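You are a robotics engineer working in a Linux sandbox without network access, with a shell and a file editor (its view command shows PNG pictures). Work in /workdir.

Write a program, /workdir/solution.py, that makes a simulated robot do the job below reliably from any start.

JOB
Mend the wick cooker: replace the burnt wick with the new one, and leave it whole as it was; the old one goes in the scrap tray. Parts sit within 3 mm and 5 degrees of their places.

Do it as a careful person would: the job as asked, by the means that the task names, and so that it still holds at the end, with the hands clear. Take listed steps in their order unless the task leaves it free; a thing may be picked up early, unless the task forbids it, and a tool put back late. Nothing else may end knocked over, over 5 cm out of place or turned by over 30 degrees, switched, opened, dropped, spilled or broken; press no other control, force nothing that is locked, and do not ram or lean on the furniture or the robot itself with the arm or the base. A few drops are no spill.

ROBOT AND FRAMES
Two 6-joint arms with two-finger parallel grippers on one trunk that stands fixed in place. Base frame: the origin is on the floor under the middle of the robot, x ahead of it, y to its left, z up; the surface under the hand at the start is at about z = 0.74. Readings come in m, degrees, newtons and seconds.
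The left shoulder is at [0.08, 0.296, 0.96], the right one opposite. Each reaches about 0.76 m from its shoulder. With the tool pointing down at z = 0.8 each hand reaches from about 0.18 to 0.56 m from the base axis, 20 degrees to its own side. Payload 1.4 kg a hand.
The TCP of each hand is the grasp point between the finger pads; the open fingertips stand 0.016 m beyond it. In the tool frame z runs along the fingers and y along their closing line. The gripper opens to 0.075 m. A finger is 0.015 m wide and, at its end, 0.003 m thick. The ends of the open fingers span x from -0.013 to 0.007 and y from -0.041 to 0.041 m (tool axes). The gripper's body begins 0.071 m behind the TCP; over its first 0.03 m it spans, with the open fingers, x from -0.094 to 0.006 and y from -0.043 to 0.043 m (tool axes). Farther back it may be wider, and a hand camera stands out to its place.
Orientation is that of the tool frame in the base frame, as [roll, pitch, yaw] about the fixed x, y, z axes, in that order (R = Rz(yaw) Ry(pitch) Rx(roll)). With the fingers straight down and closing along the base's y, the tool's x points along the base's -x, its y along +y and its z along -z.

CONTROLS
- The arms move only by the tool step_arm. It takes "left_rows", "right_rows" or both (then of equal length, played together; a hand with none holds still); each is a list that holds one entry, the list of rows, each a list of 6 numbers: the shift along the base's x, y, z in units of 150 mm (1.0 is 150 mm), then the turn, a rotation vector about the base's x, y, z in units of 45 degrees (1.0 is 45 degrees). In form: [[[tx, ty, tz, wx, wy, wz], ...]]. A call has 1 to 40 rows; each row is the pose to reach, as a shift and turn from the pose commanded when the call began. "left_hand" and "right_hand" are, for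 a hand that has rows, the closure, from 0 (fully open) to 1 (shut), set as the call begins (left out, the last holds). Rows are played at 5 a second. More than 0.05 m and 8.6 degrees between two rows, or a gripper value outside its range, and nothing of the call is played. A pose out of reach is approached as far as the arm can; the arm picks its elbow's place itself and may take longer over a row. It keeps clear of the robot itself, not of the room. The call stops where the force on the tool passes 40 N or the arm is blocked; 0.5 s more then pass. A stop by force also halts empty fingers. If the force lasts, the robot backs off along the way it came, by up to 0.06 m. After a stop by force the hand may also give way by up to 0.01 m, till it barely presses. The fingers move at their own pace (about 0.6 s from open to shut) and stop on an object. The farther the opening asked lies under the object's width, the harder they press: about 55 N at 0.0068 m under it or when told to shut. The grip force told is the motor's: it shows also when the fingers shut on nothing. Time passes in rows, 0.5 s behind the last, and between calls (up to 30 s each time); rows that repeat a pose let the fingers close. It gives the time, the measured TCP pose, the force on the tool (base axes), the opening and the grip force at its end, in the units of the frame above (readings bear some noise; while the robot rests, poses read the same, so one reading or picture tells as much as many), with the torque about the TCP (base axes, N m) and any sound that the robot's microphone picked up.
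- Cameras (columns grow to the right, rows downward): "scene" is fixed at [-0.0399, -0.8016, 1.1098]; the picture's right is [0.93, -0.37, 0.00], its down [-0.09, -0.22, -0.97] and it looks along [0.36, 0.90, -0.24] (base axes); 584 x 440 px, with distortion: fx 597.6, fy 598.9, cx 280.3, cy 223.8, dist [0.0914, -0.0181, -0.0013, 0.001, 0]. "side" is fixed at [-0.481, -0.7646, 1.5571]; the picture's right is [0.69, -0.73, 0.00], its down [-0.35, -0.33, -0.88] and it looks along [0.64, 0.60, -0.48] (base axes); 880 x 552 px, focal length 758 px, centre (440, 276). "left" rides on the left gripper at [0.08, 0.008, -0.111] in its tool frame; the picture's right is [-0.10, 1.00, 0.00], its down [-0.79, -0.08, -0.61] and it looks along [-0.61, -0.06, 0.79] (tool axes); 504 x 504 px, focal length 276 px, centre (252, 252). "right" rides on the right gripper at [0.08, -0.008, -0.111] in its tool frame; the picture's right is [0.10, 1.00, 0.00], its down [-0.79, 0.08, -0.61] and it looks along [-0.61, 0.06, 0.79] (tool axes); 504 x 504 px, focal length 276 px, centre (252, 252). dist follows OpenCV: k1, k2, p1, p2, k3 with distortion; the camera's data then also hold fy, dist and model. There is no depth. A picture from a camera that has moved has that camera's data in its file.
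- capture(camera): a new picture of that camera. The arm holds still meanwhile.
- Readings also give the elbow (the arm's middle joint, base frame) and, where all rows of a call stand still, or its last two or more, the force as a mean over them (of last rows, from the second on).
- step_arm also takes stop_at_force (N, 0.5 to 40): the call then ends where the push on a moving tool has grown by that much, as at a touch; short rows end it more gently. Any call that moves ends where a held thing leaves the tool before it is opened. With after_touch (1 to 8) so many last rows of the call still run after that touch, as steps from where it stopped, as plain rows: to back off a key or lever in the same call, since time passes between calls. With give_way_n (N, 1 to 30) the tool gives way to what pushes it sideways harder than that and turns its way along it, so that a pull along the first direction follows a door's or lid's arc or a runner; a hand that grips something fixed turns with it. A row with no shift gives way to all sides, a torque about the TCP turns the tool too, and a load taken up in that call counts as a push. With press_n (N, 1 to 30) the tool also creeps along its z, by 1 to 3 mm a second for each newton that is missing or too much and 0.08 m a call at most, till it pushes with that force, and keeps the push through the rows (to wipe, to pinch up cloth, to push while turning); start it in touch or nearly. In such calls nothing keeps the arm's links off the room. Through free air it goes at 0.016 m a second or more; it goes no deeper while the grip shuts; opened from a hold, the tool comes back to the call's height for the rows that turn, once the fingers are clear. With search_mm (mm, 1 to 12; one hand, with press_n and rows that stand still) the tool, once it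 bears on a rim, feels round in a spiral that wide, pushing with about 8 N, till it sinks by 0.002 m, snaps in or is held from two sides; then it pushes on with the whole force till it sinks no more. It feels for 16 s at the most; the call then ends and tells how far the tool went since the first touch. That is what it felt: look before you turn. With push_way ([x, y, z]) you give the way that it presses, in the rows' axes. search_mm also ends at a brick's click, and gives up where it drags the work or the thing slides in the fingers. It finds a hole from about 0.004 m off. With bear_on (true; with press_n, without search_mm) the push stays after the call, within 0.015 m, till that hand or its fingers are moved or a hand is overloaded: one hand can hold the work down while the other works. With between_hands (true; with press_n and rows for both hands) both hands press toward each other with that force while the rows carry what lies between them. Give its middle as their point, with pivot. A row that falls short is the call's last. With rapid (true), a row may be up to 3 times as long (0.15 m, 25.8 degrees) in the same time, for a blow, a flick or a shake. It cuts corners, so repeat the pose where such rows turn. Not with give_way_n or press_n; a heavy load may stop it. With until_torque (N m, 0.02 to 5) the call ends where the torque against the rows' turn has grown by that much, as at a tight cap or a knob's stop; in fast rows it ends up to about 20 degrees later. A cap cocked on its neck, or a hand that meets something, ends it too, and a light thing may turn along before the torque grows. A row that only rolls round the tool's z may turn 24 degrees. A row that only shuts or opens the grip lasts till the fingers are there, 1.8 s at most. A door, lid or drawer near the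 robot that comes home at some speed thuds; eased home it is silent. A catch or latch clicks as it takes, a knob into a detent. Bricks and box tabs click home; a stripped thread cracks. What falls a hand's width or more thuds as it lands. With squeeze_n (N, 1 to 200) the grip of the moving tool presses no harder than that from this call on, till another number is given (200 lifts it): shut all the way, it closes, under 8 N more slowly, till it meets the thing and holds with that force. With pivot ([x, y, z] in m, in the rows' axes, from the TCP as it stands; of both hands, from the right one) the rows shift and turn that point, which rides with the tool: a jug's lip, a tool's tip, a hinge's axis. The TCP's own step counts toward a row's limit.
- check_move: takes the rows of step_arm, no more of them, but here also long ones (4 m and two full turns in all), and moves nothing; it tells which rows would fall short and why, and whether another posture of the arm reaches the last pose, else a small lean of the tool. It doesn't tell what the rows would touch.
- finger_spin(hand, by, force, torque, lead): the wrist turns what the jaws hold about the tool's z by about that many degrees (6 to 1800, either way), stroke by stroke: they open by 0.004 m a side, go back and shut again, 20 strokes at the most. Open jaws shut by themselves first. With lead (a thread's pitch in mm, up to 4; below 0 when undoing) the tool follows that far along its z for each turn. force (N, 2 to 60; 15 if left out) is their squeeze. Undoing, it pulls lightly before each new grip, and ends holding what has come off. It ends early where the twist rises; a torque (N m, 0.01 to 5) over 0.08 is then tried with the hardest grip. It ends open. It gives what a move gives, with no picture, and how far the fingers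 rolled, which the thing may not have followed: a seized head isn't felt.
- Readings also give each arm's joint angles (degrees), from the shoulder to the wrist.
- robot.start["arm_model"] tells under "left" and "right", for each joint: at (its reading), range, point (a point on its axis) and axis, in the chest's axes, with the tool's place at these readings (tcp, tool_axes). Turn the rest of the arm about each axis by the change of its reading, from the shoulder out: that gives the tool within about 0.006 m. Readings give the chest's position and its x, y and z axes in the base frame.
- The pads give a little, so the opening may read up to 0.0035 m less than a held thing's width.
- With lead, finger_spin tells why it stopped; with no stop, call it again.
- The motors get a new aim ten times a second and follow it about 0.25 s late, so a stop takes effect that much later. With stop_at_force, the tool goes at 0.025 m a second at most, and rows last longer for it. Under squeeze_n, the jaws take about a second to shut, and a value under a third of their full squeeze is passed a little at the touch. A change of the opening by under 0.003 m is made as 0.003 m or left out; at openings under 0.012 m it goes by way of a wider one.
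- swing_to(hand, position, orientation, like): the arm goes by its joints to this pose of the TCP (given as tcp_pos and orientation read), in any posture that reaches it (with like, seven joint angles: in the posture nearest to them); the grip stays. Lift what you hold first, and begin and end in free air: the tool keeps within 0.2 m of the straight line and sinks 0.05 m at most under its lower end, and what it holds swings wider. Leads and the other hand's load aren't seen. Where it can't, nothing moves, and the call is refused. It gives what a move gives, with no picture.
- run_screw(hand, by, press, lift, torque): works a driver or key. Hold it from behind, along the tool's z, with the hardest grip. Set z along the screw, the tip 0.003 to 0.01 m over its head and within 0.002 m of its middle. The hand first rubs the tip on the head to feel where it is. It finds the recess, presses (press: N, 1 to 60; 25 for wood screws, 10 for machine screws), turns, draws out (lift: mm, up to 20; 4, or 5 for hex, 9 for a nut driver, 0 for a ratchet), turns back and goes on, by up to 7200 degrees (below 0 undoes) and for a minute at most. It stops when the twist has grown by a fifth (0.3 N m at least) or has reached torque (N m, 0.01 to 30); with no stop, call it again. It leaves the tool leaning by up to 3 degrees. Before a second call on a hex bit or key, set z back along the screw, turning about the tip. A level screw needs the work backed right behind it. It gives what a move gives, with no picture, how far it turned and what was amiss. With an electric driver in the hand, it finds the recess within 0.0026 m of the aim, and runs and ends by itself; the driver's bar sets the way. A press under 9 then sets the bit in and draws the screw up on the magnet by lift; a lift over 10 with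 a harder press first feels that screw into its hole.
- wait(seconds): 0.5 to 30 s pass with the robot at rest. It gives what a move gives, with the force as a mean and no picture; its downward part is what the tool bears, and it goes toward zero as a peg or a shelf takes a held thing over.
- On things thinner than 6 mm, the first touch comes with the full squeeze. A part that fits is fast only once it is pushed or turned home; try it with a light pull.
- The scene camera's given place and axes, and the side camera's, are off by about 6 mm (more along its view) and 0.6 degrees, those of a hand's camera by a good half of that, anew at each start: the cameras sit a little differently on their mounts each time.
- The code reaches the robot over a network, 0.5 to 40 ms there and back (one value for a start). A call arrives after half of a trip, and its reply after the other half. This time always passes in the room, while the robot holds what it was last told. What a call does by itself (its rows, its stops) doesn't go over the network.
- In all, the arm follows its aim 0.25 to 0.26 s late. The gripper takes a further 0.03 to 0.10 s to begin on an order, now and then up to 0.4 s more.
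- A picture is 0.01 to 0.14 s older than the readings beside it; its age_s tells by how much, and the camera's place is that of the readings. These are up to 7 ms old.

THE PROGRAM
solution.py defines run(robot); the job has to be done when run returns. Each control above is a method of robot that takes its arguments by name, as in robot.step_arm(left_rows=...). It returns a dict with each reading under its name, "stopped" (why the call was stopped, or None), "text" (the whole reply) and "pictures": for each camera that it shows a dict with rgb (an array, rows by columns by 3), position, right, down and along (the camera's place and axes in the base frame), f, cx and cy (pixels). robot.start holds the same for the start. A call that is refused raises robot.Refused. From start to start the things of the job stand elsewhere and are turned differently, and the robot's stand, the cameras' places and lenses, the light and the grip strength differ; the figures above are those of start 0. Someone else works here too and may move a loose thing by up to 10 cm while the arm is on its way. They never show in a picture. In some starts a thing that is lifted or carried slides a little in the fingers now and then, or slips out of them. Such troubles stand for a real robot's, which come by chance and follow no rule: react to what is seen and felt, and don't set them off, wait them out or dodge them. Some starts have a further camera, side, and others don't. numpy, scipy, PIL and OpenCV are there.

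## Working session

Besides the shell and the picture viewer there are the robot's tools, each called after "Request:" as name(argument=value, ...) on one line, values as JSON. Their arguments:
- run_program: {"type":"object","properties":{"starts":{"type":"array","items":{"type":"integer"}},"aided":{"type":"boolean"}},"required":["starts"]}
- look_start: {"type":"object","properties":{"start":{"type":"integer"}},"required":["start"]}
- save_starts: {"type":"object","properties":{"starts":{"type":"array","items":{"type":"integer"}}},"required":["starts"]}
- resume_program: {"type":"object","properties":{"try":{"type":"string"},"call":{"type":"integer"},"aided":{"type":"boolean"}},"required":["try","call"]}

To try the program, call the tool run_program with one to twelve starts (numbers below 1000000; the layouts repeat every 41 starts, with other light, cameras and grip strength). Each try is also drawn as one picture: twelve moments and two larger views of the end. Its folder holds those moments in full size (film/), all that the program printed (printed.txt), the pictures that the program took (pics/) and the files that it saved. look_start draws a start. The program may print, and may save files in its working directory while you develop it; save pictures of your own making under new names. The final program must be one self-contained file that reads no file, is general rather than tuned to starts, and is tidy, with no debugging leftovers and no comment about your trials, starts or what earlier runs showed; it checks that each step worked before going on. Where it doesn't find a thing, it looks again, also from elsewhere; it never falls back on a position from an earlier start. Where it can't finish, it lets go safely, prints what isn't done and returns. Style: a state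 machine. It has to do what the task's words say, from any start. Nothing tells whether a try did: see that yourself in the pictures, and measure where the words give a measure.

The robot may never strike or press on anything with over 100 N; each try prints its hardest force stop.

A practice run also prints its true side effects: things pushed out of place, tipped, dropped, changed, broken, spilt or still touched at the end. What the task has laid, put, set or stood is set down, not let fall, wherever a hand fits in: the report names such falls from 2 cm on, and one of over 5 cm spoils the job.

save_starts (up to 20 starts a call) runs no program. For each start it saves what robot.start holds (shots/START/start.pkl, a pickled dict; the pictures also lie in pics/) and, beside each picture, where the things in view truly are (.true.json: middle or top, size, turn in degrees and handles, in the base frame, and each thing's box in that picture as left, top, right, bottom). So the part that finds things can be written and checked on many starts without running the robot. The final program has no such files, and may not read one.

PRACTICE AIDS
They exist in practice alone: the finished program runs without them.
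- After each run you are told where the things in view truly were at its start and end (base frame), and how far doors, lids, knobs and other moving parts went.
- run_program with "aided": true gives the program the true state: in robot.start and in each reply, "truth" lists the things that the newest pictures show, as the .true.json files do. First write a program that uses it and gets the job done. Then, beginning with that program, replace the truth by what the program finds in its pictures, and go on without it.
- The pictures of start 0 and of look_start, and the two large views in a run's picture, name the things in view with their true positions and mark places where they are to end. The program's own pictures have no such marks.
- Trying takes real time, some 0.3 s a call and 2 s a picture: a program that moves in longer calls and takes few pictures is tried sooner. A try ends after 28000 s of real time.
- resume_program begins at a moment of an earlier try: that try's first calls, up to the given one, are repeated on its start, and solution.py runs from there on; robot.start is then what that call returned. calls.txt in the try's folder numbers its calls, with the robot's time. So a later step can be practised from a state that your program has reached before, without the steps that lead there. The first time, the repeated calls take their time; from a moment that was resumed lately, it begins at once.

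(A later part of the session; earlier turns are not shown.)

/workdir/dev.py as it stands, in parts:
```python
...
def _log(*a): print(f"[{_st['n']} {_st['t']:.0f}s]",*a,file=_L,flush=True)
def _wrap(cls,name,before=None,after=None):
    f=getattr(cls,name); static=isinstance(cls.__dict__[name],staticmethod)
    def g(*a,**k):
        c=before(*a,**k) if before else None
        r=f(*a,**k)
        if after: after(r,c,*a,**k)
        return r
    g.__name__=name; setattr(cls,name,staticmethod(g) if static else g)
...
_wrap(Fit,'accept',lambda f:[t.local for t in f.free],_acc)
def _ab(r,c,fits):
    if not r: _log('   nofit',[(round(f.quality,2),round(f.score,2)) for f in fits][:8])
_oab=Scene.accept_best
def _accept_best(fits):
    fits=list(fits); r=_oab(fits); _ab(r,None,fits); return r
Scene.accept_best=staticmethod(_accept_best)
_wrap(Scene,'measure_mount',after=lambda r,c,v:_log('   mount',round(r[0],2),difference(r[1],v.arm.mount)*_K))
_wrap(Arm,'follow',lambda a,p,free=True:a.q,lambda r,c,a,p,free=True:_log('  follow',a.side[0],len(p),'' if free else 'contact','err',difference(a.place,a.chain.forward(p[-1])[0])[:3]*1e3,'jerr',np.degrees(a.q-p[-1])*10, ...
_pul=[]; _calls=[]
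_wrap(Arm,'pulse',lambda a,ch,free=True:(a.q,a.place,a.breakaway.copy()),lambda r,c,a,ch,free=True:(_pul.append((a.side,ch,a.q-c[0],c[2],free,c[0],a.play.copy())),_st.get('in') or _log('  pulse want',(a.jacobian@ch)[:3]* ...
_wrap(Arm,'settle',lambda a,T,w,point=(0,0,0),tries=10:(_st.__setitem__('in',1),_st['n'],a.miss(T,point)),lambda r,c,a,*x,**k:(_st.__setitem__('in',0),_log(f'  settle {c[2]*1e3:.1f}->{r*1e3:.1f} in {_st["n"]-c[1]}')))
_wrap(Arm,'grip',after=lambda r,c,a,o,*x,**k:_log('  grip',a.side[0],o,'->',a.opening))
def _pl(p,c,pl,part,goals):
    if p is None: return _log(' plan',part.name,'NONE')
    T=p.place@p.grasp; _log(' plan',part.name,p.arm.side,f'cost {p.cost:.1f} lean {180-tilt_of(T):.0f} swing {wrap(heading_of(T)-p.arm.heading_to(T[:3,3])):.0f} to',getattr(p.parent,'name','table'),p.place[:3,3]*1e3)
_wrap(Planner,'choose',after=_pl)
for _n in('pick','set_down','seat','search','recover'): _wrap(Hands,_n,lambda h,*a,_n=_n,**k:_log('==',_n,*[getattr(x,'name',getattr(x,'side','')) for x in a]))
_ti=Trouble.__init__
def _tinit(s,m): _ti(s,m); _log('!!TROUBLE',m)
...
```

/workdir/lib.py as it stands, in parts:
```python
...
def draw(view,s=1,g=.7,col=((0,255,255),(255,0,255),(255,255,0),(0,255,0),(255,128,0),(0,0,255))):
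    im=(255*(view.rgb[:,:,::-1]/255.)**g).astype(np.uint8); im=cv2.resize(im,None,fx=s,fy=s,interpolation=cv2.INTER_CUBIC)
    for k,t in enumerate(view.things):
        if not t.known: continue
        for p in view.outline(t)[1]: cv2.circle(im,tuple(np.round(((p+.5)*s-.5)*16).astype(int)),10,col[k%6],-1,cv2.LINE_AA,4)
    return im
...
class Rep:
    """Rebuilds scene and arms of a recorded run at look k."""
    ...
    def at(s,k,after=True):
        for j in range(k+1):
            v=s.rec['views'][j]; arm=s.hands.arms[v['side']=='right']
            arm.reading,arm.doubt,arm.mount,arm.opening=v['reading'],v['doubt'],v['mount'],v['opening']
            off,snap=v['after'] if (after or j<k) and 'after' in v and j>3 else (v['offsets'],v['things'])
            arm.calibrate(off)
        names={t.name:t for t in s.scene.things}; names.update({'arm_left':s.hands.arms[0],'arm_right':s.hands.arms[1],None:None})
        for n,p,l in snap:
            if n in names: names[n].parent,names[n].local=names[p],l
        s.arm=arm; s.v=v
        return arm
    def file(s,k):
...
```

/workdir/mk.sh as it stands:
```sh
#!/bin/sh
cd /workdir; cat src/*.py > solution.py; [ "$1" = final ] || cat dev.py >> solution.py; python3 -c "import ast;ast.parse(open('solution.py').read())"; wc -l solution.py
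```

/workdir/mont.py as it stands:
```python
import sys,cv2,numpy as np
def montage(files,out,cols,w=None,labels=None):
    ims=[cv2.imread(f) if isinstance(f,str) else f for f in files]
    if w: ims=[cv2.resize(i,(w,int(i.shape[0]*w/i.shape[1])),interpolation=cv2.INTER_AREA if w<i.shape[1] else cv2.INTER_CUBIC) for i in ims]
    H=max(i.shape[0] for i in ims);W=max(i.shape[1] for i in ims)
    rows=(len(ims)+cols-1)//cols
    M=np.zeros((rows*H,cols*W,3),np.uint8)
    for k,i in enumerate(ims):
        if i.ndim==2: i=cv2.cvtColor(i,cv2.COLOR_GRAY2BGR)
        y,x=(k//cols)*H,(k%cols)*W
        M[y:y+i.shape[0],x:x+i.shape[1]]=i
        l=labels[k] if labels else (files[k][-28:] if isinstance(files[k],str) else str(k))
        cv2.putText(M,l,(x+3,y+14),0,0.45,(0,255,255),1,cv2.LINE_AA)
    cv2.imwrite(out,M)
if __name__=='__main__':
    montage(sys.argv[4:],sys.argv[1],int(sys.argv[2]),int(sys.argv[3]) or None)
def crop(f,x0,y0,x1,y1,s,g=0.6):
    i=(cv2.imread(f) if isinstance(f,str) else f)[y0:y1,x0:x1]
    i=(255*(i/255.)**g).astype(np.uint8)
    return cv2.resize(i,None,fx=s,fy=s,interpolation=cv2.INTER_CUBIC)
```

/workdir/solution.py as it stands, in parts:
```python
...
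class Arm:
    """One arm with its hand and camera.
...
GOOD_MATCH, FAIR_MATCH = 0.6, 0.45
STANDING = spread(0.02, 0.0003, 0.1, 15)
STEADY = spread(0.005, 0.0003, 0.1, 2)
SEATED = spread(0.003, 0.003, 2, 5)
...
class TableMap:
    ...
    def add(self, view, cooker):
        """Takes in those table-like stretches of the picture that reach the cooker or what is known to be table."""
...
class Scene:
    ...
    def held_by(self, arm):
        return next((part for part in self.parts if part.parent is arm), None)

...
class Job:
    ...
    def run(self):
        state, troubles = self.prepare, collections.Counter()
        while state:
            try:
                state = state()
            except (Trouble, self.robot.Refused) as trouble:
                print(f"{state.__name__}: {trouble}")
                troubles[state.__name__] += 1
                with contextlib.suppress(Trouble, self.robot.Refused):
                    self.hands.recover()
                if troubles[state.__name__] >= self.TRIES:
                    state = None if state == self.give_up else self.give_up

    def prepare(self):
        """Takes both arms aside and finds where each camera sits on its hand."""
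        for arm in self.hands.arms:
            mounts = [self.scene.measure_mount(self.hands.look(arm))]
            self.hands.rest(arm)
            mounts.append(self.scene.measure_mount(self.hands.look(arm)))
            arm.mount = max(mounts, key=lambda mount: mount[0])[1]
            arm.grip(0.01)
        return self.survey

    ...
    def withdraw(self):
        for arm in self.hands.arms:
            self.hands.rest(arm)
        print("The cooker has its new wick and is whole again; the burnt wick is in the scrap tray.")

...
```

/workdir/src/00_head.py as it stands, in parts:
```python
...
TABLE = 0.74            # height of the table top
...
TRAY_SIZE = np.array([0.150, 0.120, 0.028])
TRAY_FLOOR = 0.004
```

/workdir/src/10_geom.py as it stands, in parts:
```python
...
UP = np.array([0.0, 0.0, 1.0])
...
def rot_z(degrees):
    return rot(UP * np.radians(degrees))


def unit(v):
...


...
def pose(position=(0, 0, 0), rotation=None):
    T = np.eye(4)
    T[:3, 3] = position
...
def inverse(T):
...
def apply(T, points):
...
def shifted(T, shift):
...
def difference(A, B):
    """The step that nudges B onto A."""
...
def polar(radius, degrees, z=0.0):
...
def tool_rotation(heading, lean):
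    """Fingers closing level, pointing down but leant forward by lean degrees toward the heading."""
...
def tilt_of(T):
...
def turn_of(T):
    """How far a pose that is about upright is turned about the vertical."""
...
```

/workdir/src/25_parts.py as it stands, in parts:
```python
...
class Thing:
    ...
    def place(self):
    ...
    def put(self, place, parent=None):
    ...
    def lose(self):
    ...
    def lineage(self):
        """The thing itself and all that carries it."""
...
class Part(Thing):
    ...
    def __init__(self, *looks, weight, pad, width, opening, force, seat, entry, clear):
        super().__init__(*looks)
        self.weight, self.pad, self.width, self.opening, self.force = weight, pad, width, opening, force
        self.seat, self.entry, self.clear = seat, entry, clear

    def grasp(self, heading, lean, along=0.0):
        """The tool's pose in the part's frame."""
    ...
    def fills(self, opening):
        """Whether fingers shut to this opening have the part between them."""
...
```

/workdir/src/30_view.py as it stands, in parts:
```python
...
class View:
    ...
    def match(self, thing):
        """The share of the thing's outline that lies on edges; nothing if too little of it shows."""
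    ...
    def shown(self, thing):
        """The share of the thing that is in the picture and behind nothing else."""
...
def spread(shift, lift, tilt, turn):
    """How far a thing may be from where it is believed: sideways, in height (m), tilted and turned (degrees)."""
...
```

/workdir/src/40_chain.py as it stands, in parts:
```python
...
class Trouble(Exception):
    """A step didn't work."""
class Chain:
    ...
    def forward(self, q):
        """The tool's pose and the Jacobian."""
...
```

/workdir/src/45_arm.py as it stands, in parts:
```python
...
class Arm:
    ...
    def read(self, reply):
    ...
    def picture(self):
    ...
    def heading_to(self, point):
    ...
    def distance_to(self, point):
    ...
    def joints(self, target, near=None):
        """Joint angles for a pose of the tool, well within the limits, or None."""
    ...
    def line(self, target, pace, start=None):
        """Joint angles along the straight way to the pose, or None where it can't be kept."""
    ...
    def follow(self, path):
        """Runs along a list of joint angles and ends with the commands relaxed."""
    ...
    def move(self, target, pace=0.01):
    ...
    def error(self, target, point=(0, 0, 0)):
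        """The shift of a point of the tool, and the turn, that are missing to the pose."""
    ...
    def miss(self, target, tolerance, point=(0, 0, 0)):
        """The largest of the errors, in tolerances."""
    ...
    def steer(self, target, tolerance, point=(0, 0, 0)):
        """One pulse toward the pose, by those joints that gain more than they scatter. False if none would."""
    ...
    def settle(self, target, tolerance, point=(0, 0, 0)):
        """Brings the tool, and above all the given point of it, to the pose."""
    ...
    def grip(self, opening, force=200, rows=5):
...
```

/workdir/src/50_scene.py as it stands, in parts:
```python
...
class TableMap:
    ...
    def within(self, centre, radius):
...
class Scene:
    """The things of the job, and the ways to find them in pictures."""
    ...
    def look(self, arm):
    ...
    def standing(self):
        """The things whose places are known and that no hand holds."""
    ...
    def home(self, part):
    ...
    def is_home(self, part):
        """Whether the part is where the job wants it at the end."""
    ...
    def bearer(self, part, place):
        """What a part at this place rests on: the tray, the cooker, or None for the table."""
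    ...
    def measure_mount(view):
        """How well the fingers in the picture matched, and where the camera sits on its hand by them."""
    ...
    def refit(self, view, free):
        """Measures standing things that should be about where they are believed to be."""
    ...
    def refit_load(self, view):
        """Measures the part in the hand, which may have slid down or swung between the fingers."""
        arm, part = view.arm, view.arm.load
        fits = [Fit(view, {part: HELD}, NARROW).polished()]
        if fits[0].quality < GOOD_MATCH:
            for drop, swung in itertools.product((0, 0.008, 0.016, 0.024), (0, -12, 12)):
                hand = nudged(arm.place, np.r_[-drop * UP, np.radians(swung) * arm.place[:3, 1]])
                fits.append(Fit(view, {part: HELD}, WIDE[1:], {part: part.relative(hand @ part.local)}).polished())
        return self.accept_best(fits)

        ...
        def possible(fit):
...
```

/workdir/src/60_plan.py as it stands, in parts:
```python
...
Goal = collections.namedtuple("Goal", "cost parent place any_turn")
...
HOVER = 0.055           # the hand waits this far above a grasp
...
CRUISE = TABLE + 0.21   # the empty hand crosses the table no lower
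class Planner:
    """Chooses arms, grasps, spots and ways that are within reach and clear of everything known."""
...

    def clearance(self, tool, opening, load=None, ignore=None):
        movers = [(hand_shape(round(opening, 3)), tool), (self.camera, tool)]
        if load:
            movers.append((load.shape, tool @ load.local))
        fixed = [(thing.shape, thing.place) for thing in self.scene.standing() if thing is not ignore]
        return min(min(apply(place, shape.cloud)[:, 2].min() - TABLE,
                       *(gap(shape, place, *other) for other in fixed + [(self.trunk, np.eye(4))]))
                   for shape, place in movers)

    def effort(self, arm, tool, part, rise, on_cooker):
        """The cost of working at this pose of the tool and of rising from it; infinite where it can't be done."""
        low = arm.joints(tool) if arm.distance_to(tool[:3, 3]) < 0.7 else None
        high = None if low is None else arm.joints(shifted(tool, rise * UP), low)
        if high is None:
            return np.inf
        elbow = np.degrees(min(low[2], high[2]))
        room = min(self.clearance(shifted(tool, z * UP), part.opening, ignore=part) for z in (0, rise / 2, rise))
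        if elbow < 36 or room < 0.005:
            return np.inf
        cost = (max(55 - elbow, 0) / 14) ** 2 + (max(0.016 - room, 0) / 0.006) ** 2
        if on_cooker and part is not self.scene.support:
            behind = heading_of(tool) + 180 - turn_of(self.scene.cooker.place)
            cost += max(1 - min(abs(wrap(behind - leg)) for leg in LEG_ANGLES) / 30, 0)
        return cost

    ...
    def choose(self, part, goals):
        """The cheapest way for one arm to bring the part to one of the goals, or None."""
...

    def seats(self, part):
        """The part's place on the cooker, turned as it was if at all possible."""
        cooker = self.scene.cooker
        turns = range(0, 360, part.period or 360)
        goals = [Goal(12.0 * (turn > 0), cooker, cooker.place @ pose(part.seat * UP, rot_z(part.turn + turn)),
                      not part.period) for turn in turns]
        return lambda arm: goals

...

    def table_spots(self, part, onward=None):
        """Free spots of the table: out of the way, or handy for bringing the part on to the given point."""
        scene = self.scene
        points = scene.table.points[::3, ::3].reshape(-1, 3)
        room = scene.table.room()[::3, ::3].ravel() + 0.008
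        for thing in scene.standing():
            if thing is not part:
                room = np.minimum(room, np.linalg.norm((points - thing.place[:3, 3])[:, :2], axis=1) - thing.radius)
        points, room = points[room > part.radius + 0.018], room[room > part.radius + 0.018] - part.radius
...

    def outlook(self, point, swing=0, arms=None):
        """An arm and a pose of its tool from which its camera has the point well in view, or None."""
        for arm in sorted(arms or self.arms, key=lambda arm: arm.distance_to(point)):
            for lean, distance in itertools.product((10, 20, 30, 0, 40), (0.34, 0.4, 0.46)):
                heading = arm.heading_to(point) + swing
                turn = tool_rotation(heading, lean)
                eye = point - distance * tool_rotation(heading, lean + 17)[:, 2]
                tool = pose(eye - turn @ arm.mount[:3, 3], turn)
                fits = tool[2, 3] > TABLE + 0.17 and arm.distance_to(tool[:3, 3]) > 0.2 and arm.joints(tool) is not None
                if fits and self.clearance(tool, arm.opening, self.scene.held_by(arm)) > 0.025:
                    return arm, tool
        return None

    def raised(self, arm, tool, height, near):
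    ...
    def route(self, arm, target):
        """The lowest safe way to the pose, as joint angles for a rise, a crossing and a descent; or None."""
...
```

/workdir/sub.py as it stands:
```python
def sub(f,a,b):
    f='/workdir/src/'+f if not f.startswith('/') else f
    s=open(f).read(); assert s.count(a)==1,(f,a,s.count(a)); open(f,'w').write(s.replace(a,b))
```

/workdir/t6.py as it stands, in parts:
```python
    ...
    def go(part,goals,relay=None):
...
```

```bash
cd /workdir; python3 - <<'E'
from sub import sub
f='60_plan.py'
sub(f,'''    def clearance(self, tool, opening, load=None, ignore=None):
''','''    def clearance(self, tool, opening, load=None, ignore=None, floor=TABLE):
''')
sub(f,"min(apply(place, shape.cloud)[:, 2].min() - TABLE,","min(apply(place, shape.cloud)[:, 2].min() - floor,")
sub(f,'''        room = min(self.clearance(shifted(tool, z * UP), part.opening, ignore=part) for z in (0, rise / 2, rise))
''','''        room = min(self.clearance(shifted(tool, z * UP), part.opening, ignore=part, floor=TABLE - 0.006)
                   for z in (0, rise / 2, rise))
''')
s=open('src/'+f).read()
i=s.index('    def seats(self, part):'); j=s.index('    def table_spots(')
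s=s[:i]+'''    def plan(self, part, home, in_stages=True):
        """How to bring the part to its home or, with none, aside; where home is out of easy reach, a stage toward it."""
        if home is None:
            return self.choose(part, self.table_spots(part))
        goals = self.tray_spots() if home is self.scene.tray else self.seats(part)
        plan = self.choose(part, lambda arm: goals)
        if plan is None or in_stages and plan.cost > 4.5:
            stage = self.choose(part, self.table_spots(part, home.place[:3, 3]))
            if stage and (plan is None or stage.cost + 2 < plan.cost):
                return stage
        return plan

    def seats(self, part):
        """The part's place on the cooker, turned as it was if at all possible."""
        cooker = self.scene.cooker
        return [Goal(12.0 * (turn > 0), cooker, cooker.place @ pose(part.seat * UP, rot_z(turn)), not part.period)
                for turn in range(0, 360, part.period or 360)]

    def tray_spots(self):
        tray = self.scene.tray
        return [Goal((x / 0.02) ** 2 + (y / 0.01) ** 2, tray, tray.place @ pose([x, y, TRAY_FLOOR]), True)
                for x in (-0.025, 0, 0.025) for y in (-0.01, 0, 0.01)]

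'''+s[j:]
s=s.replace("self.scene.held_by(arm)","arm.load")
open('src/'+f,'w').write(s)
sub(f,'''    def outlook(self, point, swing=0, arms=None):
        """An arm and a pose of its tool from which its camera has the point well in view, or None."""
        for arm in sorted(arms or self.arms, key=lambda arm: arm.distance_to(point)):
            for lean, distance in itertools.product((10, 20, 30, 0, 40), (0.34, 0.4, 0.46)):
                heading = arm.heading_to(point) + swing
                turn = tool_rotation(heading, lean)
                eye = point - distance * tool_rotation(heading, lean + 17)[:, 2]
                tool = pose(eye - turn @ arm.mount[:3, 3], turn)
                fits = tool[2, 3] > TABLE + 0.17 and arm.distance_to(tool[:3, 3]) > 0.2 and arm.joints(tool) is not None
                if fits and self.clearance(tool, arm.opening, arm.load) > 0.025:
                    return arm, tool
        return None
''','''    def outlook(self, arm, point, swing=0):
        """A pose of the tool from which its camera has the point well in view, or None."""
        heading = arm.heading_to(point) + swing
        for lean, distance in itertools.product((10, 20, 30, 0, 40), (0.3, 0.36, 0.42, 0.48)):
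            turn = tool_rotation(heading, lean)
            eye = point - distance * tool_rotation(heading, lean + 20)[:, 2]
            tool = pose(eye - turn @ arm.mount[:3, 3], turn)
            fits = tool[2, 3] > CRUISE and arm.distance_to(tool[:3, 3]) > 0.2 and arm.joints(tool) is not None
            if fits and self.clearance(tool, arm.opening, arm.load) > 0.025:
                return tool
        return None

    def outlooks(self, point):
        """Arms and poses from which to look at the point, the nearer arm first."""
        looks = ((arm, self.outlook(arm, point, swing)) for swing in (0, 45, -45)
                 for arm in sorted(self.arms, key=lambda arm: arm.distance_to(point)))
        return ((arm, tool) for arm, tool in looks if tool is not None)
''')
E
cat > src/70_skills.py <<'E'


# ---------------------------------------------------------------- handling

class Hands:
    """Looking, picking, setting down and seating, each checked by a picture."""

    def __init__(self, robot):
        self.arms = [Arm(robot, "left"), Arm(robot, "right")]
        self.scene = Scene()
        self.planner = Planner(self.scene, self.arms)

    # ---- getting about

    def travel(self, arm, target):
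        legs = self.planner.route(arm, target)
        if legs is None:
            raise Trouble(f"the {arm.side} hand has no clear way")
        for leg in legs:
            arm.follow(leg)
            end = arm.chain.forward(leg[-1])[0]
            for _ in range(3):
                if leg is not legs[-1] and arm.miss(end, COARSE) > 1.5:
                    arm.move(end)

    @staticmethod
    def lookout(arm, inward):
        """A high pose near the shoulder, turned toward the other arm by so many degrees."""
        heading = inward if arm.side == "right" else -inward
        return pose([*(arm.chain.points[0] + polar(0.26, heading))[:2], 1.03], tool_rotation(heading, 12))

    def rest(self, arm):
        target = self.lookout(arm, -45)
        if np.linalg.norm((target - arm.place)[:3, 3]) > 0.04:
            self.travel(arm, target)

    def make_way_for(self, arm):
        for other in self.arms:
            if other is not arm:
                self.rest(other)

    def look_from(self, arm, tool):
        self.make_way_for(arm)
        self.travel(arm, tool)
        return self.scene.look(arm)

    # ---- seeing

    def measure(self, arm, thing, view=None):
        """Measures a thing and what carries it from where the hand is. True if a part in the hand showed as well."""
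        scene, view = self.scene, view or self.scene.look(arm)
        load_seen = arm.load is not None and self.check_load(arm, view)
        base = thing.lineage()[-1]
        free = {base: STANDING} if thing is base else {base: STANDING, thing: SEATED}
        if scene.refit(view, free):
            scene.table.add(view, scene.cooker)
            return load_seen
        lost = thing if thing is base or scene.refit(view, {base: STANDING}) else base
        lost.lose()
        scene.find(view, lost, 0.12)
        raise Trouble(f"the {lost.name} isn't where it was")

    def check_load(self, arm, view=None):
        """Makes sure that the fingers hold their part, and measures how it lies there. True if it showed."""
        if not arm.load.fills(arm.opening):
            raise Trouble(f"the {arm.load.name} isn't between the fingers")
        return self.scene.refit_load(view or self.scene.look(arm))

    def search(self, thing):
        """Looks for a thing, first about where it was last seen and then all over the table."""
        near = () if thing.last_seen is None else self.planner.outlooks(thing.last_seen[:3, 3])
        far = ((arm, self.lookout(arm, inward)) for arm in self.arms for inward in (-20, 10, 35, 60))
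        for looks, radius in ((itertools.islice(near, 4), 0.2), (far, 0.9)):
            for arm, tool in looks:
                if self.planner.route(arm, tool) is not None and self.scene.find(self.look_from(arm, tool), thing, radius):
                    return
        raise Trouble(f"the {thing.name} can't be found")

    # ---- taking and leaving

    def pick(self, arm, part, grasp):
        planned = part.place

        def tool_at(height):
            tool = part.place @ grasp
            return shifted(tool, height * unit(UP - tool[2, 1] * tool[:3, 1]))

        self.make_way_for(arm)
        self.travel(arm, tool_at(HOVER))
        arm.grip(part.opening)
        self.measure(arm, part)
        if np.abs(difference(part.place, planned) / spread(0.03, 0.015, 7, 12)).max() > 1:
            raise Trouble(f"the {part.name} has been moved")
        for height, tolerance in ((part.top - part.pad + 0.018, COARSE * 0.75), (0.0, FINE)):
            arm.move(tool_at(height), 0.008)
            for _ in range(3):
                arm.settle(tool_at(height), tolerance)
                self.measure(arm, part)
                if arm.miss(tool_at(height), tolerance) < 1.6:
                    break
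            if arm.miss(tool_at(height), COARSE) > 1.3:
                raise Trouble(f"the fingers don't get around the {part.name}")
        arm.grip(0, part.force, rows=8)
        on_cooker = part.parent is self.scene.cooker
        part.put(part.place, arm)
        arm.load = part
        self.check_load(arm)
        self.lift(arm, part, on_cooker)

    def lift(self, arm, part, on_cooker):
        """Draws the held part off the cooker along its axis, straightened if need be, or lifts it off its bed."""
        cooker = self.scene.cooker
        local = inverse(cooker.place) @ part.place
        if on_cooker and np.linalg.norm(local[:2, 3]) < 0.02 and tilt_of(local) < 30:
            begin = cooker.place @ pose(local[2, 3] * UP, rot_z(turn_of(local)))
            rise = max(part.clear - local[2, 3], 0.02)
        else:
            begin, rise = part.place, 0.035
        arm.move(shifted(begin, 0.01 * UP) @ inverse(part.local), 0.004)
        for _ in range(3):
            arm.move(shifted(begin, rise * UP) @ inverse(part.local), 0.005)
            if not self.check_load(arm):
                raise Trouble(f"the {part.name} doesn't show in the hand")
            if part.place[2, 3] > begin[2, 3] + rise - 0.01:
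                return

    def lower(self, arm, tool):
        """Lowers the load to the pose and on till the arm lags behind, as it does when the load is borne."""
        for depth in np.arange(0.004, 0.025, 0.004):
            target = shifted(tool, -depth * UP)
            arm.move(target, 0.004)
            if arm.place[2, 3] - target[2, 3] > 0.0055:
                return True
        return False

    def release(self, arm, parent):
        part, tool = arm.load, arm.place
        arm.load = None
        part.put(part.place, parent)
        arm.grip(part.opening, part.force)
        arm.move(shifted(tool, HOVER * UP), 0.008)

    def set_down(self, arm, parent, place):
        """Stands the held part on the table or in the tray."""
        part, local = arm.load, place if parent is None else inverse(parent.place) @ place

        def tool_at(height):
            return shifted(local if parent is None else parent.place @ local, height * UP) @ inverse(part.local)

        hover = 0.025 if parent is None else TRAY_SIZE[2] + 0.022
        self.travel(arm, tool_at(hover))
        if parent is None:
            self.check_load(arm)
        else:
            self.measure(arm, parent)
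            self.travel(arm, tool_at(hover))
        arm.move(tool_at(0.012), 0.006)
        borne = self.lower(arm, tool_at(0))
        if not borne or self.check_load(arm) and arm.place[2, 3] > tool_at(0.012)[2, 3]:
            self.scene.table.barred |= self.scene.table.within(place[:3, 3], 0.05)
            raise Trouble(f"the {part.name} can't stand there")
        self.release(arm, parent)
        part.local = pose([*part.local[:2, 3], local[2, 3]], rot_z(turn_of(part.local)))
        self.measure(arm, part)

    def seat(self, arm, place):
        """Lines the held part up over its seat by the camera, eases it in and lowers it home."""
        part, cooker = arm.load, self.scene.cooker
        turn = turn_of(inverse(cooker.place) @ place)

        def tool_at(height):
            return cooker.place @ pose(height * UP, rot_z(turn)) @ inverse(part.local)

        def offset():
            return inverse(cooker.place) @ part.place

        def measure():
            if not self.measure(arm, cooker):
                raise Trouble(f"the {part.name} doesn't show in the hand")

        def line_up(height, tolerance):
            for _ in range(5):
                arm.settle(tool_at(height), tolerance, part.local[:3, 3])
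                measure()
                if arm.miss(tool_at(height), tolerance, part.local[:3, 3]) < 1.5:
                    return

        self.travel(arm, tool_at(part.clear))
        measure()
        self.travel(arm, tool_at(part.clear))
        if part.clear - part.entry > 0.04:
            line_up(part.clear - 0.01, FINE)
        arm.move(tool_at(part.entry + 0.01), 0.006)
        measure()
        turn = turn if part.period else turn_of(offset())
        line_up(part.entry + 0.005, FINEST)
        for _ in range(10):
            height, foot = offset()[2, 3], part.local[:3, 3]
            if height < part.entry - 0.005:
                break
            if arm.miss(tool_at(height), FINEST, foot) < 2 or not arm.steer(tool_at(height), FINEST, foot):
                arm.steer(tool_at(height - 0.005), FINEST, foot)
        measure()
        if offset()[2, 3] > part.entry - 0.003:
            raise Trouble(f"the {part.name} doesn't enter its seat")
        for extra in (0.002, 0.005, 0.009):
            arm.move(tool_at(part.seat - extra), 0.004)
            measure()
            if offset()[2, 3] < part.seat + 0.0012:
                break
        if offset()[2, 3] > part.seat + 0.004:
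            raise Trouble(f"the {part.name} doesn't go home")
        self.release(arm, cooker)
        part.local = pose(part.seat * UP, rot_z(turn_of(part.local)))
        self.measure(arm, part)

    def recover(self, arm):
        """After a trouble: finds out what the hand holds, takes it up a little and looks for what it has lost."""
        part, lost = arm.load, None
        if part:
            arm.grip(0, part.force)
            if part.fills(arm.opening):
                self.check_load(arm)
            else:
                arm.load, lost = None, part
                part.lose()
                arm.grip(part.opening)
        low = part.place[2, 3] < TABLE + part.clear if arm.load else arm.place[2, 3] < CRUISE
        path = low and arm.line(shifted(arm.place, 0.04 * UP), 0.006)
        if path:
            arm.follow(path)
        if lost:
            self.scene.find(self.scene.look(arm), lost, 0.12)
E
cat > src/80_job.py <<'E'


# ---------------------------------------------------------------- the job

class Job:
    """The state machine. Each state does one step, checks it and names the next state."""

    def __init__(self, robot):
        self.robot = robot
        self.hands = Hands(robot)
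        self.scene, self.planner = self.hands.scene, self.hands.planner
        self.limits = {self.find: 6, self.take: 12, self.set_down: 10, self.fit: 8, self.decide: 40, self.recover: 20}
        self.visits = collections.Counter()
        self.restart = self.prepare
        self.part = self.plan = None

    def run(self):
        state = self.prepare
        while state:
            self.visits[state, self.part] += 1
            if self.visits[state, self.part] > self.limits.get(state, 4):
                state = self.give_up
            try:
                state = state()
            except (Trouble, self.robot.Refused) as trouble:
                print(f"{state.__name__}: {trouble}")
                state = self.recover

    def attempt(self):
        return contextlib.suppress(Trouble, self.robot.Refused)

    def prepare(self):
        """Takes both arms aside and finds where each camera sits on its hand."""
        for arm in self.hands.arms:
            mounts = [self.scene.measure_mount(self.scene.look(arm))]
            self.hands.rest(arm)
            mounts.append(self.scene.measure_mount(self.scene.look(arm)))
            arm.mount = max(mounts, key=lambda mount: mount[0])[1]
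        self.restart = self.survey
        return self.survey

    def survey(self):
        """Finds the cooker, the tray, the new wick and the free table, and calibrates both arms on them."""
        hands, scene = self.hands, self.scene
        for arm, turns in zip(hands.arms, ((20, 55, -15), (40, 5))):
            arm.grip(0.01)
            for inward in turns:
                view = hands.look_from(arm, hands.lookout(arm, inward))
                in_view = [thing for thing in scene.standing() if thing.parent is None and view.shown(thing) > 0.4]
                if in_view:
                    scene.refit(view, dict.fromkeys(in_view, STEADY))
                for thing in (scene.cooker, scene.tray, scene.fresh):
                    if not thing.known:
                        scene.find(view, thing)
                if scene.cooker.known:
                    scene.table.add(view, scene.cooker)
        self.restart = self.decide
        return self.decide

    def next_move(self):
        """The part to move next and where it goes (None: aside on the table); no part if all are home."""
        scene = self.scene
        order = [scene.burnt, scene.fresh, scene.chimney, scene.support]
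        part = next((part for part in order if not scene.is_home(part)), None)
        if part is None:
            return None, None
        in_hand = [other for other in order if isinstance(other.parent, Arm)]
        in_the_way = [other for other in order[:order.index(part):-1] if other.parent is scene.cooker]
        needs_cooker = scene.cooker in (part.parent, scene.home(part))
        first = (in_hand + in_the_way * needs_cooker + [part])[0]
        stuck = first in in_hand and self.visits[self.fit, part] in (3, 6)
        return first, scene.home(part) if first is part and not stuck else None

    def decide(self):
        """Chooses the next step from where things are now."""
        if not all(thing.known for thing in self.scene.things):
            return self.find
        self.part, home = self.next_move()
        if self.part is None:
            return self.inspect
        self.plan = self.planner.plan(self.part, home, in_stages=self.visits[self.set_down, self.part] < 4)
        if self.plan is None:
            raise Trouble(f"there is no way to move the {self.part.name}")
        if self.part.parent is not self.plan.arm:
            return self.take
        return self.fit if self.plan.parent is self.scene.cooker else self.set_down

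    def find(self):
        self.hands.search(next(thing for thing in self.scene.things if not thing.known))
        return self.decide

    def take(self):
        self.hands.pick(self.plan.arm, self.part, self.plan.grasp)
        return self.decide

    def set_down(self):
        self.hands.set_down(self.plan.arm, self.plan.parent, self.plan.place)
        return self.decide

    def fit(self):
        self.hands.seat(self.plan.arm, self.plan.place)
        return self.decide

    def recover(self):
        for arm in self.hands.arms:
            with self.attempt():
                self.hands.recover(arm)
        return self.restart

    def inspect(self):
        """A last look at the cooker and at the tray."""
        scene = self.scene
        for parts in ((scene.support, scene.chimney), (scene.burnt,)):
            for arm, tool in itertools.islice(self.planner.outlooks(parts[0].place[:3, 3]), 1):
                view = self.hands.look_from(arm, tool)
                for part in parts:
                    self.hands.measure(arm, part, view)
        return self.withdraw if all(map(scene.is_home, scene.parts)) else self.decide

    def withdraw(self):
        for arm in self.hands.arms:
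            self.hands.rest(arm)
        print("The cooker has its new wick and is whole again; the burnt wick is in the scrap tray.")

    def give_up(self):
        """Sets down what is held, takes the hands away and tells what is left to do."""
        hands, scene = self.hands, self.scene
        for arm in hands.arms:
            with self.attempt():
                plan = arm.load and self.planner.plan(arm.load, None)
                if plan:
                    hands.set_down(arm, None, plan.place)
            with self.attempt():
                if arm.load:
                    any(hands.lower(arm, arm.place) for _ in range(12))
                    hands.release(arm, scene.bearer(arm.load, arm.load.place))
            with self.attempt():
                hands.rest(arm)
        left = [f"the {part.name} isn't in its place" for part in scene.parts if not scene.is_home(part)]
        if scene.burnt.parent is scene.cooker:
            left.append("the cooker still has its burnt wick")
        print("Not done:", "; ".join(left) or "the last check")


def run(robot):
    Job(robot).run()
E
python3 - <<'E'
from sub import sub
sub('25_parts.py','''        self.seat, self.entry, self.clear = seat, entry, clear
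''','''        self.seat, self.entry, self.clear = seat, entry, clear
        self.top = self.shape.points[:, 2].max()
''')
s=open('/workdir/dev.py').read()
i=s.index("def _ab(r,c,fits)"); j=s.index("def _pl(p,c,pl,part,goals)")
s=s[:i]+'''_oab=Scene.accept_best
def _accept_best(fits,least=FAIR_MATCH):
    fits=list(fits); r=_oab(fits,least)
    if not r: _log('   nofit',[t.name for t in fits[0].free] if fits else '',sorted([round(float(f.quality),2) for f in fits])[::-1][:6])
    return r
Scene.accept_best=staticmethod(_accept_best)
_wrap(Scene,'measure_mount',after=lambda r,c,v:_log('   mount',round(r[0],2),difference(r[1],v.arm.mount)*_K))
_wrap(Arm,'follow',lambda a,p:a.q,lambda r,c,a,p:_log('  follow',a.side[0],len(p),'err',difference(a.place,a.chain.forward(p[-1])[0])[:3]*1e3,'jerr',np.degrees(a.q-p[-1])*10,'run',np.degrees(p[-1]-c)))
_pul=[]; _calls=[]
_wrap(Arm,'pulse',lambda a,ch:(a.q,a.place,a.stuck.copy()),lambda r,c,a,ch:(_pul.append((a.side,ch,a.q-c[0],c[2],c[0],a.load and a.load.name)),_st.get('in') or _log('  pulse want',(a.jacobian@ch)[:3]*1e3,'got',difference(a.place,c[1])[:3]*1e3)))
_wrap(Arm,'settle',lambda a,T,w,point=(0,0,0):(_st.__setitem__('in',1),_st['n'],a.miss(T,w,point)),lambda r,c,a,T,w,point=(0,0,0):(_st.__setitem__('in',0),_log(f'  settle {c[2]:.1f}->{a.miss(T,w,point):.1f} in {_st["n"]-c[1]}',a.error(T,point)*_K)))
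_wrap(Arm,'grip',after=lambda r,c,a,o,*x,**k:_log('  grip',a.side[0],o,'->',a.opening))
'''+s[j:]
s=s.replace("_wrap(Planner,'choose',after=_pl)","_wrap(Planner,'plan',after=_pl)").replace("def _pl(p,c,pl,part,goals)","def _pl(p,c,pl,part,*x,**k)")
s=s.replace("_log('==',_n,*[getattr(x,'name',getattr(x,'side','')) for x in a]))","_log('==',_n,*[getattr(x,'name',getattr(x,'side','')) for x in a]))\n_wrap(Job,'inspect',lambda j:_log('== inspect'))")
open('/workdir/dev.py','w').write(s)
sub('/workdir/lib.py','''        s.arm=arm; s.v=v
''','''        for a in s.hands.arms: a.load=next((p for p in s.scene.parts if p.parent is a),None)
        s.arm=arm; s.v=v
''')
E
./mk.sh; cat t4.py t6.py
```

```text
1855 solution.py
from lib import *
ims=[];lab=[]
for s in map(int,sys.argv[1:]):
    T=truth(s)
    for h in('left','right'):
        t0=time.time(); sc=Scene(); a=Arm(Fake(s),h); v=sc.look(a); m,q=sc.measure_mount(v); d=difference(m,a.mount)*K; a.mount=m; v.update()
        out=f'{s} {h[0]} m{q:.2f}'
        out+=' g'+str([((g[:2,3]-T['burner chimney']['centre'][:2])*1e3).round() for g in colour_guesses(v,sc.cooker,.095,.05)]).replace('array','')
        if sc.find_cooker(v): p=sc.cooker.place; out+=f" cook {v.match(sc.cooker):.2f} {v.match(sc.support):.2f} {v.match(sc.chimney):.2f} {((p[:2,3]-T['burner chimney']['centre'][:2])*1e3).round()} {wrap(bearing(p[:,0])-T['wick cooker']['yaw']):.0f}"
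        if sc.find_tray(v): p=sc.tray.place; out+=f" | tray {v.match(sc.tray):.2f} {((p[:2,3]-T['scrap tray']['centre'][:2])*1e3).round()} {wrap(bearing(p[:,0])-T['scrap tray']['yaw'],180):.0f}"
        if sc.find_part(v,sc.fresh,[np.eye(4)],(.45,0),.45): p=sc.fresh.place; out+=f" | wick {v.match(sc.fresh):.2f} {((p[:2,3]-T['new wick']['centre'][:2])*1e3).round()}"
        print(out,f'{time.time()-t0:.1f}s',flush=True); im=draw(v); im[...,0][v.patches>0]=255; ims.append(im); lab.append(f'{s}{h[0]}')
montage(ims[:20],'v/a.png',5,400,lab)
from lib import *
def f(p): 
    if p is None: return 'NONE'
    T=p.place@p.grasp
    return f"{p.arm.side[0]} c{p.cost:.1f} l{180-tilt_of(T):.0f} h{wrap(heading_of(T)-p.arm.heading_to(T[:3,3])):.0f}"+(f" ({p.place[0,3]:.2f},{p.place[1,3]:.2f})" if p.parent is None else '')
for s in map(int,sys.argv[1:]):
    t0=time.time(); T=truth(s); sc=Scene(); R=Fake(s); arms=[Arm(R,h) for h in('left','right')]; pl=Planner(sc,arms)
    for a in arms: a.picture()
    P=lambda n,y:pose([*T[n]['centre'][:2],TABLE],rot_z(T[y]['yaw']))
    sc.cooker.local=P('burner chimney','wick cooker'); sc.tray.local=P('scrap tray','scrap tray'); sc.fresh.local=P('new wick','new wick')
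    c=sc.cooker.place[:3,3]; X=sc.table.points
    sc.table.bare=(X[...,0]>sc.tray.place[0,3]-.1)&(abs(X[...,1])<.6)&(X[...,0]<.75)&~((X[...,0]>c[0]+.18)&(abs(X[...,1]-c[1]+.05)<.22))
    out=[]
    def go(part,goals,relay=None):
        p=pl.choose(part,goals(part))
        if relay is not None and (p is None or p.cost>4):
            r=pl.choose(part,pl.table_spots(part,relay))
            if r and (p is None or r.cost+2<p.cost):
                out.append(f'[{f(p)}] relay '+f(r)); part.put(r.place,r.parent); p=pl.choose(part,goals(part))
        out.append(f(p))
        if p: part.put(p.place,p.parent)
    go(sc.support,pl.table_spots); go(sc.chimney,pl.table_spots); go(sc.burnt,pl.tray_spots,sc.tray.place[:3,3]); go(sc.fresh,pl.seats,c); go(sc.chimney,pl.seats); go(sc.support,pl.seats)
    print(s,' | '.join(out),f'{time.time()-t0:.0f}s',flush=True)
```

```bash
cd /workdir; python3 - <<'E'
s=open('t6.py').read()
i=s.index('    def go(')
s=s[:i]+'''    def go(part,home):
        for _ in range(3):
            p=pl.plan(part,home); out.append(('' if p is None or p.parent is home else 'relay ')+f(p))
            if p: part.put(p.place,p.parent)
            if p is None or p.parent is home: break
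    go(sc.support,None); go(sc.chimney,None); go(sc.burnt,sc.tray); go(sc.fresh,sc.cooker); go(sc.chimney,sc.cooker); go(sc.support,sc.cooker)
    print(s,' | '.join(out),f'{time.time()-t0:.0f}s',flush=True)
'''
open('t6.py','w').write(s)
E
export OMP_NUM_THREADS=1 OPENBLAS_NUM_THREADS=1; (python3 t6.py $(seq 0 20) > /tmp/a.txt 2>&1 &  python3 t6.py $(seq 21 40) > /tmp/b.txt 2>&1; wait); cat /tmp/a.txt /tmp/b.txt
```

```text
0 l c2.6 l15 h-0 (0.36,0.45) | l c2.2 l20 h0 (0.55,0.45) | l c3.6 l20 h0 | l c3.1 l20 h0 | l c0.0 l20 h0 | l c0.9 l15 h-11 2s
1 l c4.2 l15 h0 (0.41,0.49) | l c2.6 l20 h-0 (0.58,0.42) | l c3.2 l20 h0 | l c3.4 l20 h0 | l c0.4 l20 h0 | l c1.4 l15 h28 1s
2 l c25.0 l35 h0 (0.41,-0.24) | l c1.7 l20 h-0 (0.40,0.50) | l c3.5 l20 h0 | l c3.5 l20 h20 | l c0.3 l20 h20 | l c6.3 l35 h51 2s
3 l c2.6 l15 h-0 (0.52,0.39) | l c2.3 l20 h-0 (0.36,0.29) | l c5.7 l25 h-0 | relay r c1.9 l20 h0 (0.38,-0.02) | l c3.1 l20 h0 | l c0.0 l20 h0 | l c0.9 l15 h-12 4s
4 l c2.8 l15 h-0 (0.41,0.43) | l c2.0 l15 h0 (0.28,0.07) | l c3.7 l20 h0 | l c3.8 l25 h0 | l c0.5 l15 h0 | l c1.1 l15 h-23 2s
5 l c3.1 l15 h0 (0.42,0.48) | l c2.4 l20 h0 (0.58,0.40) | l c3.7 l25 h0 | l c3.2 l20 h0 | l c0.3 l20 h0 | l c1.3 l15 h25 2s
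6 l c2.8 l15 h0 (0.44,0.37) | l c2.4 l20 h-0 (0.56,0.26) | l c4.0 l25 h0 | l c3.7 l15 h0 | l c0.2 l20 h0 | l c1.1 l15 h-23 2s
7 l c3.1 l20 h-0 (0.55,0.35) | l c1.5 l20 h-0 (0.38,0.29) | relay l c4.6 l15 h0 (0.40,-0.05) | r c0.0 l20 h-0 | relay r c1.8 l20 h0 (0.40,-0.07) | l c3.2 l20 h0 | l c0.0 l20 h0 | l c1.4 l20 h28 5s
8 l c2.4 l15 h0 (0.40,0.40) | l c2.7 l20 h0 (0.52,0.29) | l c3.6 l20 h0 | l c4.3 l25 h-20 | l c0.4 l20 h-20 | l c0.7 l15 h9 2s
9 l c3.2 l25 h0 (0.47,0.43) | l c2.0 l20 h0 (0.38,0.05) | l c6.0 l25 h0 | relay r c3.7 l30 h0 (0.47,-0.02) | relay r c0.9 l15 h0 (0.47,-0.02) | relay r c0.9 l15 h0 (0.47,-0.02) | l c0.4 l20 h20 | l c1.5 l25 h-17 6s
10 l c3.1 l20 h-0 (0.47,0.39) | l c3.2 l25 h0 (0.59,0.28) | l c5.8 l25 h0 | relay r c2.1 l20 h0 (0.36,-0.02) | l c3.2 l20 h-0 | l c0.3 l25 h0 | l c1.4 l20 h-28 4s
11 l c24.2 l35 h0 (0.41,-0.24) | l c1.7 l20 h0 (0.46,0.49) | l c3.5 l20 h0 | relay l c1.7 l30 h0 (0.52,0.10) | l c3.5 l20 h20 | l c0.3 l20 h20 | l c5.8 l35 h45 3s
12 l c2.4 l15 h0 (0.48,0.42) | l c1.7 l20 h-0 (0.29,0.03) | l c5.9 l25 h-0 | relay r c0.9 l20 h0 (0.40,-0.07) | l c3.8 l15 h20 | l c0.3 l20 h20 | l c0.7 l15 h-10 4s
13 l c2.6 l15 h0 (0.53,0.46) | l c2.0 l20 h-0 (0.36,0.39) | l c3.1 l20 h0 | relay l c8.4 l35 h20 (0.53,0.07) | l c3.5 l20 h0 | l c0.0 l20 h0 | l c0.9 l15 h9 2s
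14 l c2.6 l15 h0 (0.46,0.40) | l c2.5 l20 h0 (0.30,0.50) | l c4.5 l25 h0 | l c3.1 l20 h0 | l c0.0 l20 h0 | l c0.9 l15 h10 2s
15 l c4.4 l15 h-0 (0.35,0.49) | l c1.6 l20 h0 (0.53,0.50) | l c3.2 l20 h-0 | l c3.1 l20 h0 | l c0.0 l20 h0 | l c1.1 l15 h-18 1s
16 l c2.3 l15 h-0 (0.38,0.42) | l c2.0 l20 h0 (0.55,0.35) | l c3.8 l20 h0 | relay r c2.7 l25 h0 (0.48,-0.01) | l c3.8 l20 h20 | l c0.6 l20 h20 | l c0.7 l15 h-1 3s
17 l c3.2 l15 h0 (0.38,0.43) | l c1.4 l20 h0 (0.55,0.37) | l c3.3 l20 h0 | l c3.1 l20 h0 | l c0.0 l20 h0 | l c1.5 l15 h29 2s
18 l c2.4 l15 h0 (0.47,0.45) | l c3.5 l25 h0 (0.59,0.34) | l c6.1 l25 h0 | l c3.9 l25 h-20 | l c0.6 l25 h-20 | l c0.7 l15 h8 3s
19 l c3.7 l15 h-0 (0.36,0.49) | l c1.7 l20 h0 (0.53,0.43) | l c3.5 l20 h0 | l c3.5 l20 h20 | l c0.3 l20 h20 | l c0.9 l15 h-17 1s
20 l c3.5 l15 h0 (0.44,0.48) | l c2.3 l20 h0 (0.28,0.52) | l c3.2 l20 h0 | l c3.1 l20 h0 | l c0.0 l20 h0 | l c0.9 l15 h5 2s
21 l c3.0 l15 h-0 (0.46,0.32) | l c2.8 l20 h0 (0.35,0.48) | r c3.7 l25 h0 | r c3.7 l25 h0 | l c0.0 l20 h0 | l c1.3 l15 h-26 2s
22 l c3.3 l15 h0 (0.38,0.34) | l c3.1 l20 h0 (0.56,0.37) | r c3.5 l20 h-0 | l c3.9 l25 h20 | l c0.3 l20 h20 | l c1.0 l15 h-19 2s
23 l c2.6 l15 h-0 (0.50,0.42) | l c2.1 l20 h0 (0.38,0.29) | l c5.7 l25 h0 | relay r c3.9 l35 h0 (0.44,-0.02) | l c3.1 l20 h0 | l c0.0 l20 h0 | l c1.0 l15 h-13 3s
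24 l c3.3 l25 h-0 (0.55,0.35) | l c2.2 l25 h0 (0.40,0.26) | l c4.1 l25 h0 | relay r c4.8 l30 h0 (0.36,0.03) | l c4.0 l20 h-20 | l c0.8 l25 h-20 | l c1.6 l25 h3 3s
25 l c2.6 l15 h-0 (0.50,0.31) | l c2.5 l20 h0 (0.38,0.45) | r c4.0 l25 h0 | r c4.5 l25 h20 | l c0.0 l20 h-0 | l c0.9 l15 h10 1s
26 l c2.5 l15 h0 (0.38,0.43) | l c1.7 l20 h0 (0.55,0.37) | l c3.6 l20 h0 | relay r c1.7 l20 h0 (0.46,-0.01) | l c3.5 l20 h20 | l c0.3 l20 h20 | l c0.8 l15 h-12 3s
27 l c2.5 l15 h0 (0.46,0.40) | l c3.4 l20 h0 (0.56,0.28) | l c6.1 l25 h0 | relay r c1.4 l20 h0 (0.38,-0.02) | l c3.5 l20 h-20 | l c0.3 l20 h-20 | l c0.8 l15 h12 4s
28 l c2.5 l15 h0 (0.38,0.39) | l c2.6 l20 h0 (0.56,0.39) | r c3.7 l20 h20 | r c3.4 l20 h0 | l c0.3 l20 h-20 | l c0.8 l15 h11 2s
29 l c2.9 l15 h-0 (0.48,0.42) | l c2.6 l20 h-0 (0.36,0.31) | l c5.7 l25 h0 | relay r c3.9 l35 h0 (0.44,-0.02) | l c3.1 l20 h0 | l c0.0 l20 h0 | l c1.2 l15 h-23 4s
30 l c3.0 l15 h-0 (0.44,0.42) | l c2.6 l25 h0 (0.59,0.34) | l c3.6 l25 h0 | relay r c1.8 l20 h-0 (0.38,0.04) | l c3.1 l20 h0 | l c0.2 l25 h0 | l c1.3 l15 h25 3s
31 l c3.4 l15 h0 (0.41,0.49) | l c2.8 l25 h0 (0.58,0.43) | l c4.1 l25 h-0 | l c4.3 l25 h20 | l c0.8 l25 h20 | l c0.7 l15 h-4 2s
32 l c2.5 l15 h-0 (0.38,0.40) | l c2.2 l20 h0 (0.56,0.40) | l c3.8 l15 h0 | relay r c1.2 l20 h0 (0.40,-0.07) | l c3.2 l15 h0 | l c0.0 l20 h0 | l c0.8 l15 h3 3s
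33 l c3.1 l15 h0 (0.50,0.45) | l c2.2 l20 h0 (0.36,0.35) | l c3.1 l20 h0 | relay r c3.3 l25 h0 (0.35,0.07) | l c3.1 l20 h-0 | l c0.0 l20 h0 | l c1.4 l15 h29 3s
34 l c2.3 l15 h-0 (0.41,0.35) | l c2.9 l20 h0 (0.53,0.25) | r c3.9 l25 h0 | r c3.9 l25 h0 | l c0.5 l20 h-20 | l c0.7 l15 h5 2s
35 l c2.8 l15 h-0 (0.52,0.39) | l c2.0 l20 h0 (0.36,0.31) | relay l c4.4 l20 h0 (0.32,0.03) | r c0.0 l20 h0 | l c3.5 l25 h0 | l c0.0 l20 h0 | l c1.1 l15 h-21 4s
36 l c2.5 l15 h0 (0.38,0.35) | l c3.0 l20 h0 (0.56,0.35) | l c4.1 l20 h0 | r c3.3 l20 h0 | l c0.5 l20 h-20 | l c0.7 l15 h4 2s
37 l c2.5 l15 h-0 (0.50,0.39) | l c2.3 l20 h-0 (0.36,0.29) | l c6.1 l25 h0 | relay r c2.5 l25 h0 (0.36,-0.02) | l c3.2 l15 h0 | l c0.0 l20 h0 | l c0.8 l15 h-2 4s
38 l c2.8 l15 h0 (0.36,0.43) | l c2.3 l20 h-0 (0.55,0.43) | l c3.6 l15 h0 | l c3.1 l20 h-0 | l c0.0 l20 h0 | l c1.1 l15 h-21 2s
39 r c2.6 l15 h0 (0.28,0.16) | l c1.6 l25 h0 (0.48,0.16) | r c5.9 l10 h-40 | r c3.1 l20 h-0 | l c0.3 l25 h0 | r c0.8 l15 h12 4s
40 l c2.8 l15 h-0 (0.48,0.35) | l c2.5 l20 h-0 (0.35,0.48) | l c3.3 l20 h-0 | relay r c3.1 l25 h0 (0.48,-0.05) | l c3.9 l25 h0 | l c0.0 l20 h0 | l c1.1 l15 h20 3s
```

```bash
cd /workdir; cat > t8.py <<'E'
from lib import *
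ims=[];lab=[]
def show(v,name,t0,part):
    ok=part.known
    print(name,ok,f'{time.time()-t0:.1f}s',*( [getattr(part.parent,'name',part.parent),part.local[:3,3]*1e3,f'tilt {tilt_of(part.local):.1f} turn {turn_of(part.local):.1f} q {v.match(part):.2f}'] if ok else []))
    ims.append(draw(v)); lab.append(name)
for run,k0,ks,pn in (('010_start62',19,(20,21,22),'chimney'),('010_start43',12,(13,14,15),'support'),('010_start54',28,(29,30,31),'burnt')):
    R=Rep(run); R.at(k0); last=shifted(getattr(R.scene,pn).place,(0.02 if pn!='burnt' else -.02)*UP)
    for k in ks:
        v=R.view(k,after=False); sc=R.scene; part=getattr(sc,pn); part.parent=part.local=None; part.last_seen=last; v.arm.load=None
        sc.refit(v,{sc.cooker:STEADY})
        t0=time.time(); sc.find(v,part,0.12); show(v,f'{run} {k}',t0,part)
R=Rep('010_start54'); v=R.view(27,after=False); t0=time.time(); b=R.scene.burnt.local.copy(); print(R.scene.refit_load(v),difference(v.arm.place@R.scene.burnt.local,v.arm.place@b)*K); show(v,'slid',t0,R.scene.burnt)
R=Rep('009_start8'); v=R.view(16,after=False); sc=R.scene; t0=time.time(); print(sc.refit(v,{sc.cooker:STANDING,sc.chimney:SEATED})); show(v,'cocked',t0,sc.chimney)
R=Rep('010_start44'); v=R.view(52,after=False); sc=R.scene; t0=time.time(); print(v.arm.load and sc.refit_load(v)); show(v,'44',t0,sc.fresh)
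montage(ims,'v/a.png',4,420,lab)
E
python3 t8.py
```

```text
010_start62 20 True 0.2s cooker [ 3.49 -6.11 67.12] tilt 16.8 turn 4.0 q 0.73
010_start62 21 False 1.5s
010_start62 22 True 0.3s cooker [ 3.53 -5.5  66.83] tilt 16.6 turn 3.6 q 0.73
010_start43 13 True 0.4s cooker [  0.82   1.45 138.81] tilt 0.4 turn -0.3 q 0.63
010_start43 14 True 0.3s cooker [ -0.24   0.13 140.03] tilt 0.3 turn -0.3 q 0.66
010_start43 15 True 0.3s cooker [ -0.    -0.32 138.86] tilt 0.3 turn -0.2 q 0.65
010_start54 29 True 0.2s cooker [-0.76 -0.87 52.43] tilt 4.6 turn -0.1 q 0.66
010_start54 30 False 0.4s
010_start54 31 True 0.2s cooker [-0.28 -0.28 53.66] tilt 1.1 turn 0.0 q 0.75
True [  1.81  -1.08 -19.22  -0.93  -1.91  -0.  ]
slid True 0.6s <lib.Arm object at 0x7f241c8308d0> [17.6  -0.02 63.69] tilt 162.0 turn -62.3 q 0.71
True
cocked True 0.4s cooker [-0.04 -1.77 65.23] tilt 12.4 turn 7.8 q 0.61
True
44 True 0.0s <lib.Arm object at 0x7f24366488c0> [10.45  0.18 43.15] tilt 160.3 turn 88.8 q 0.76
```

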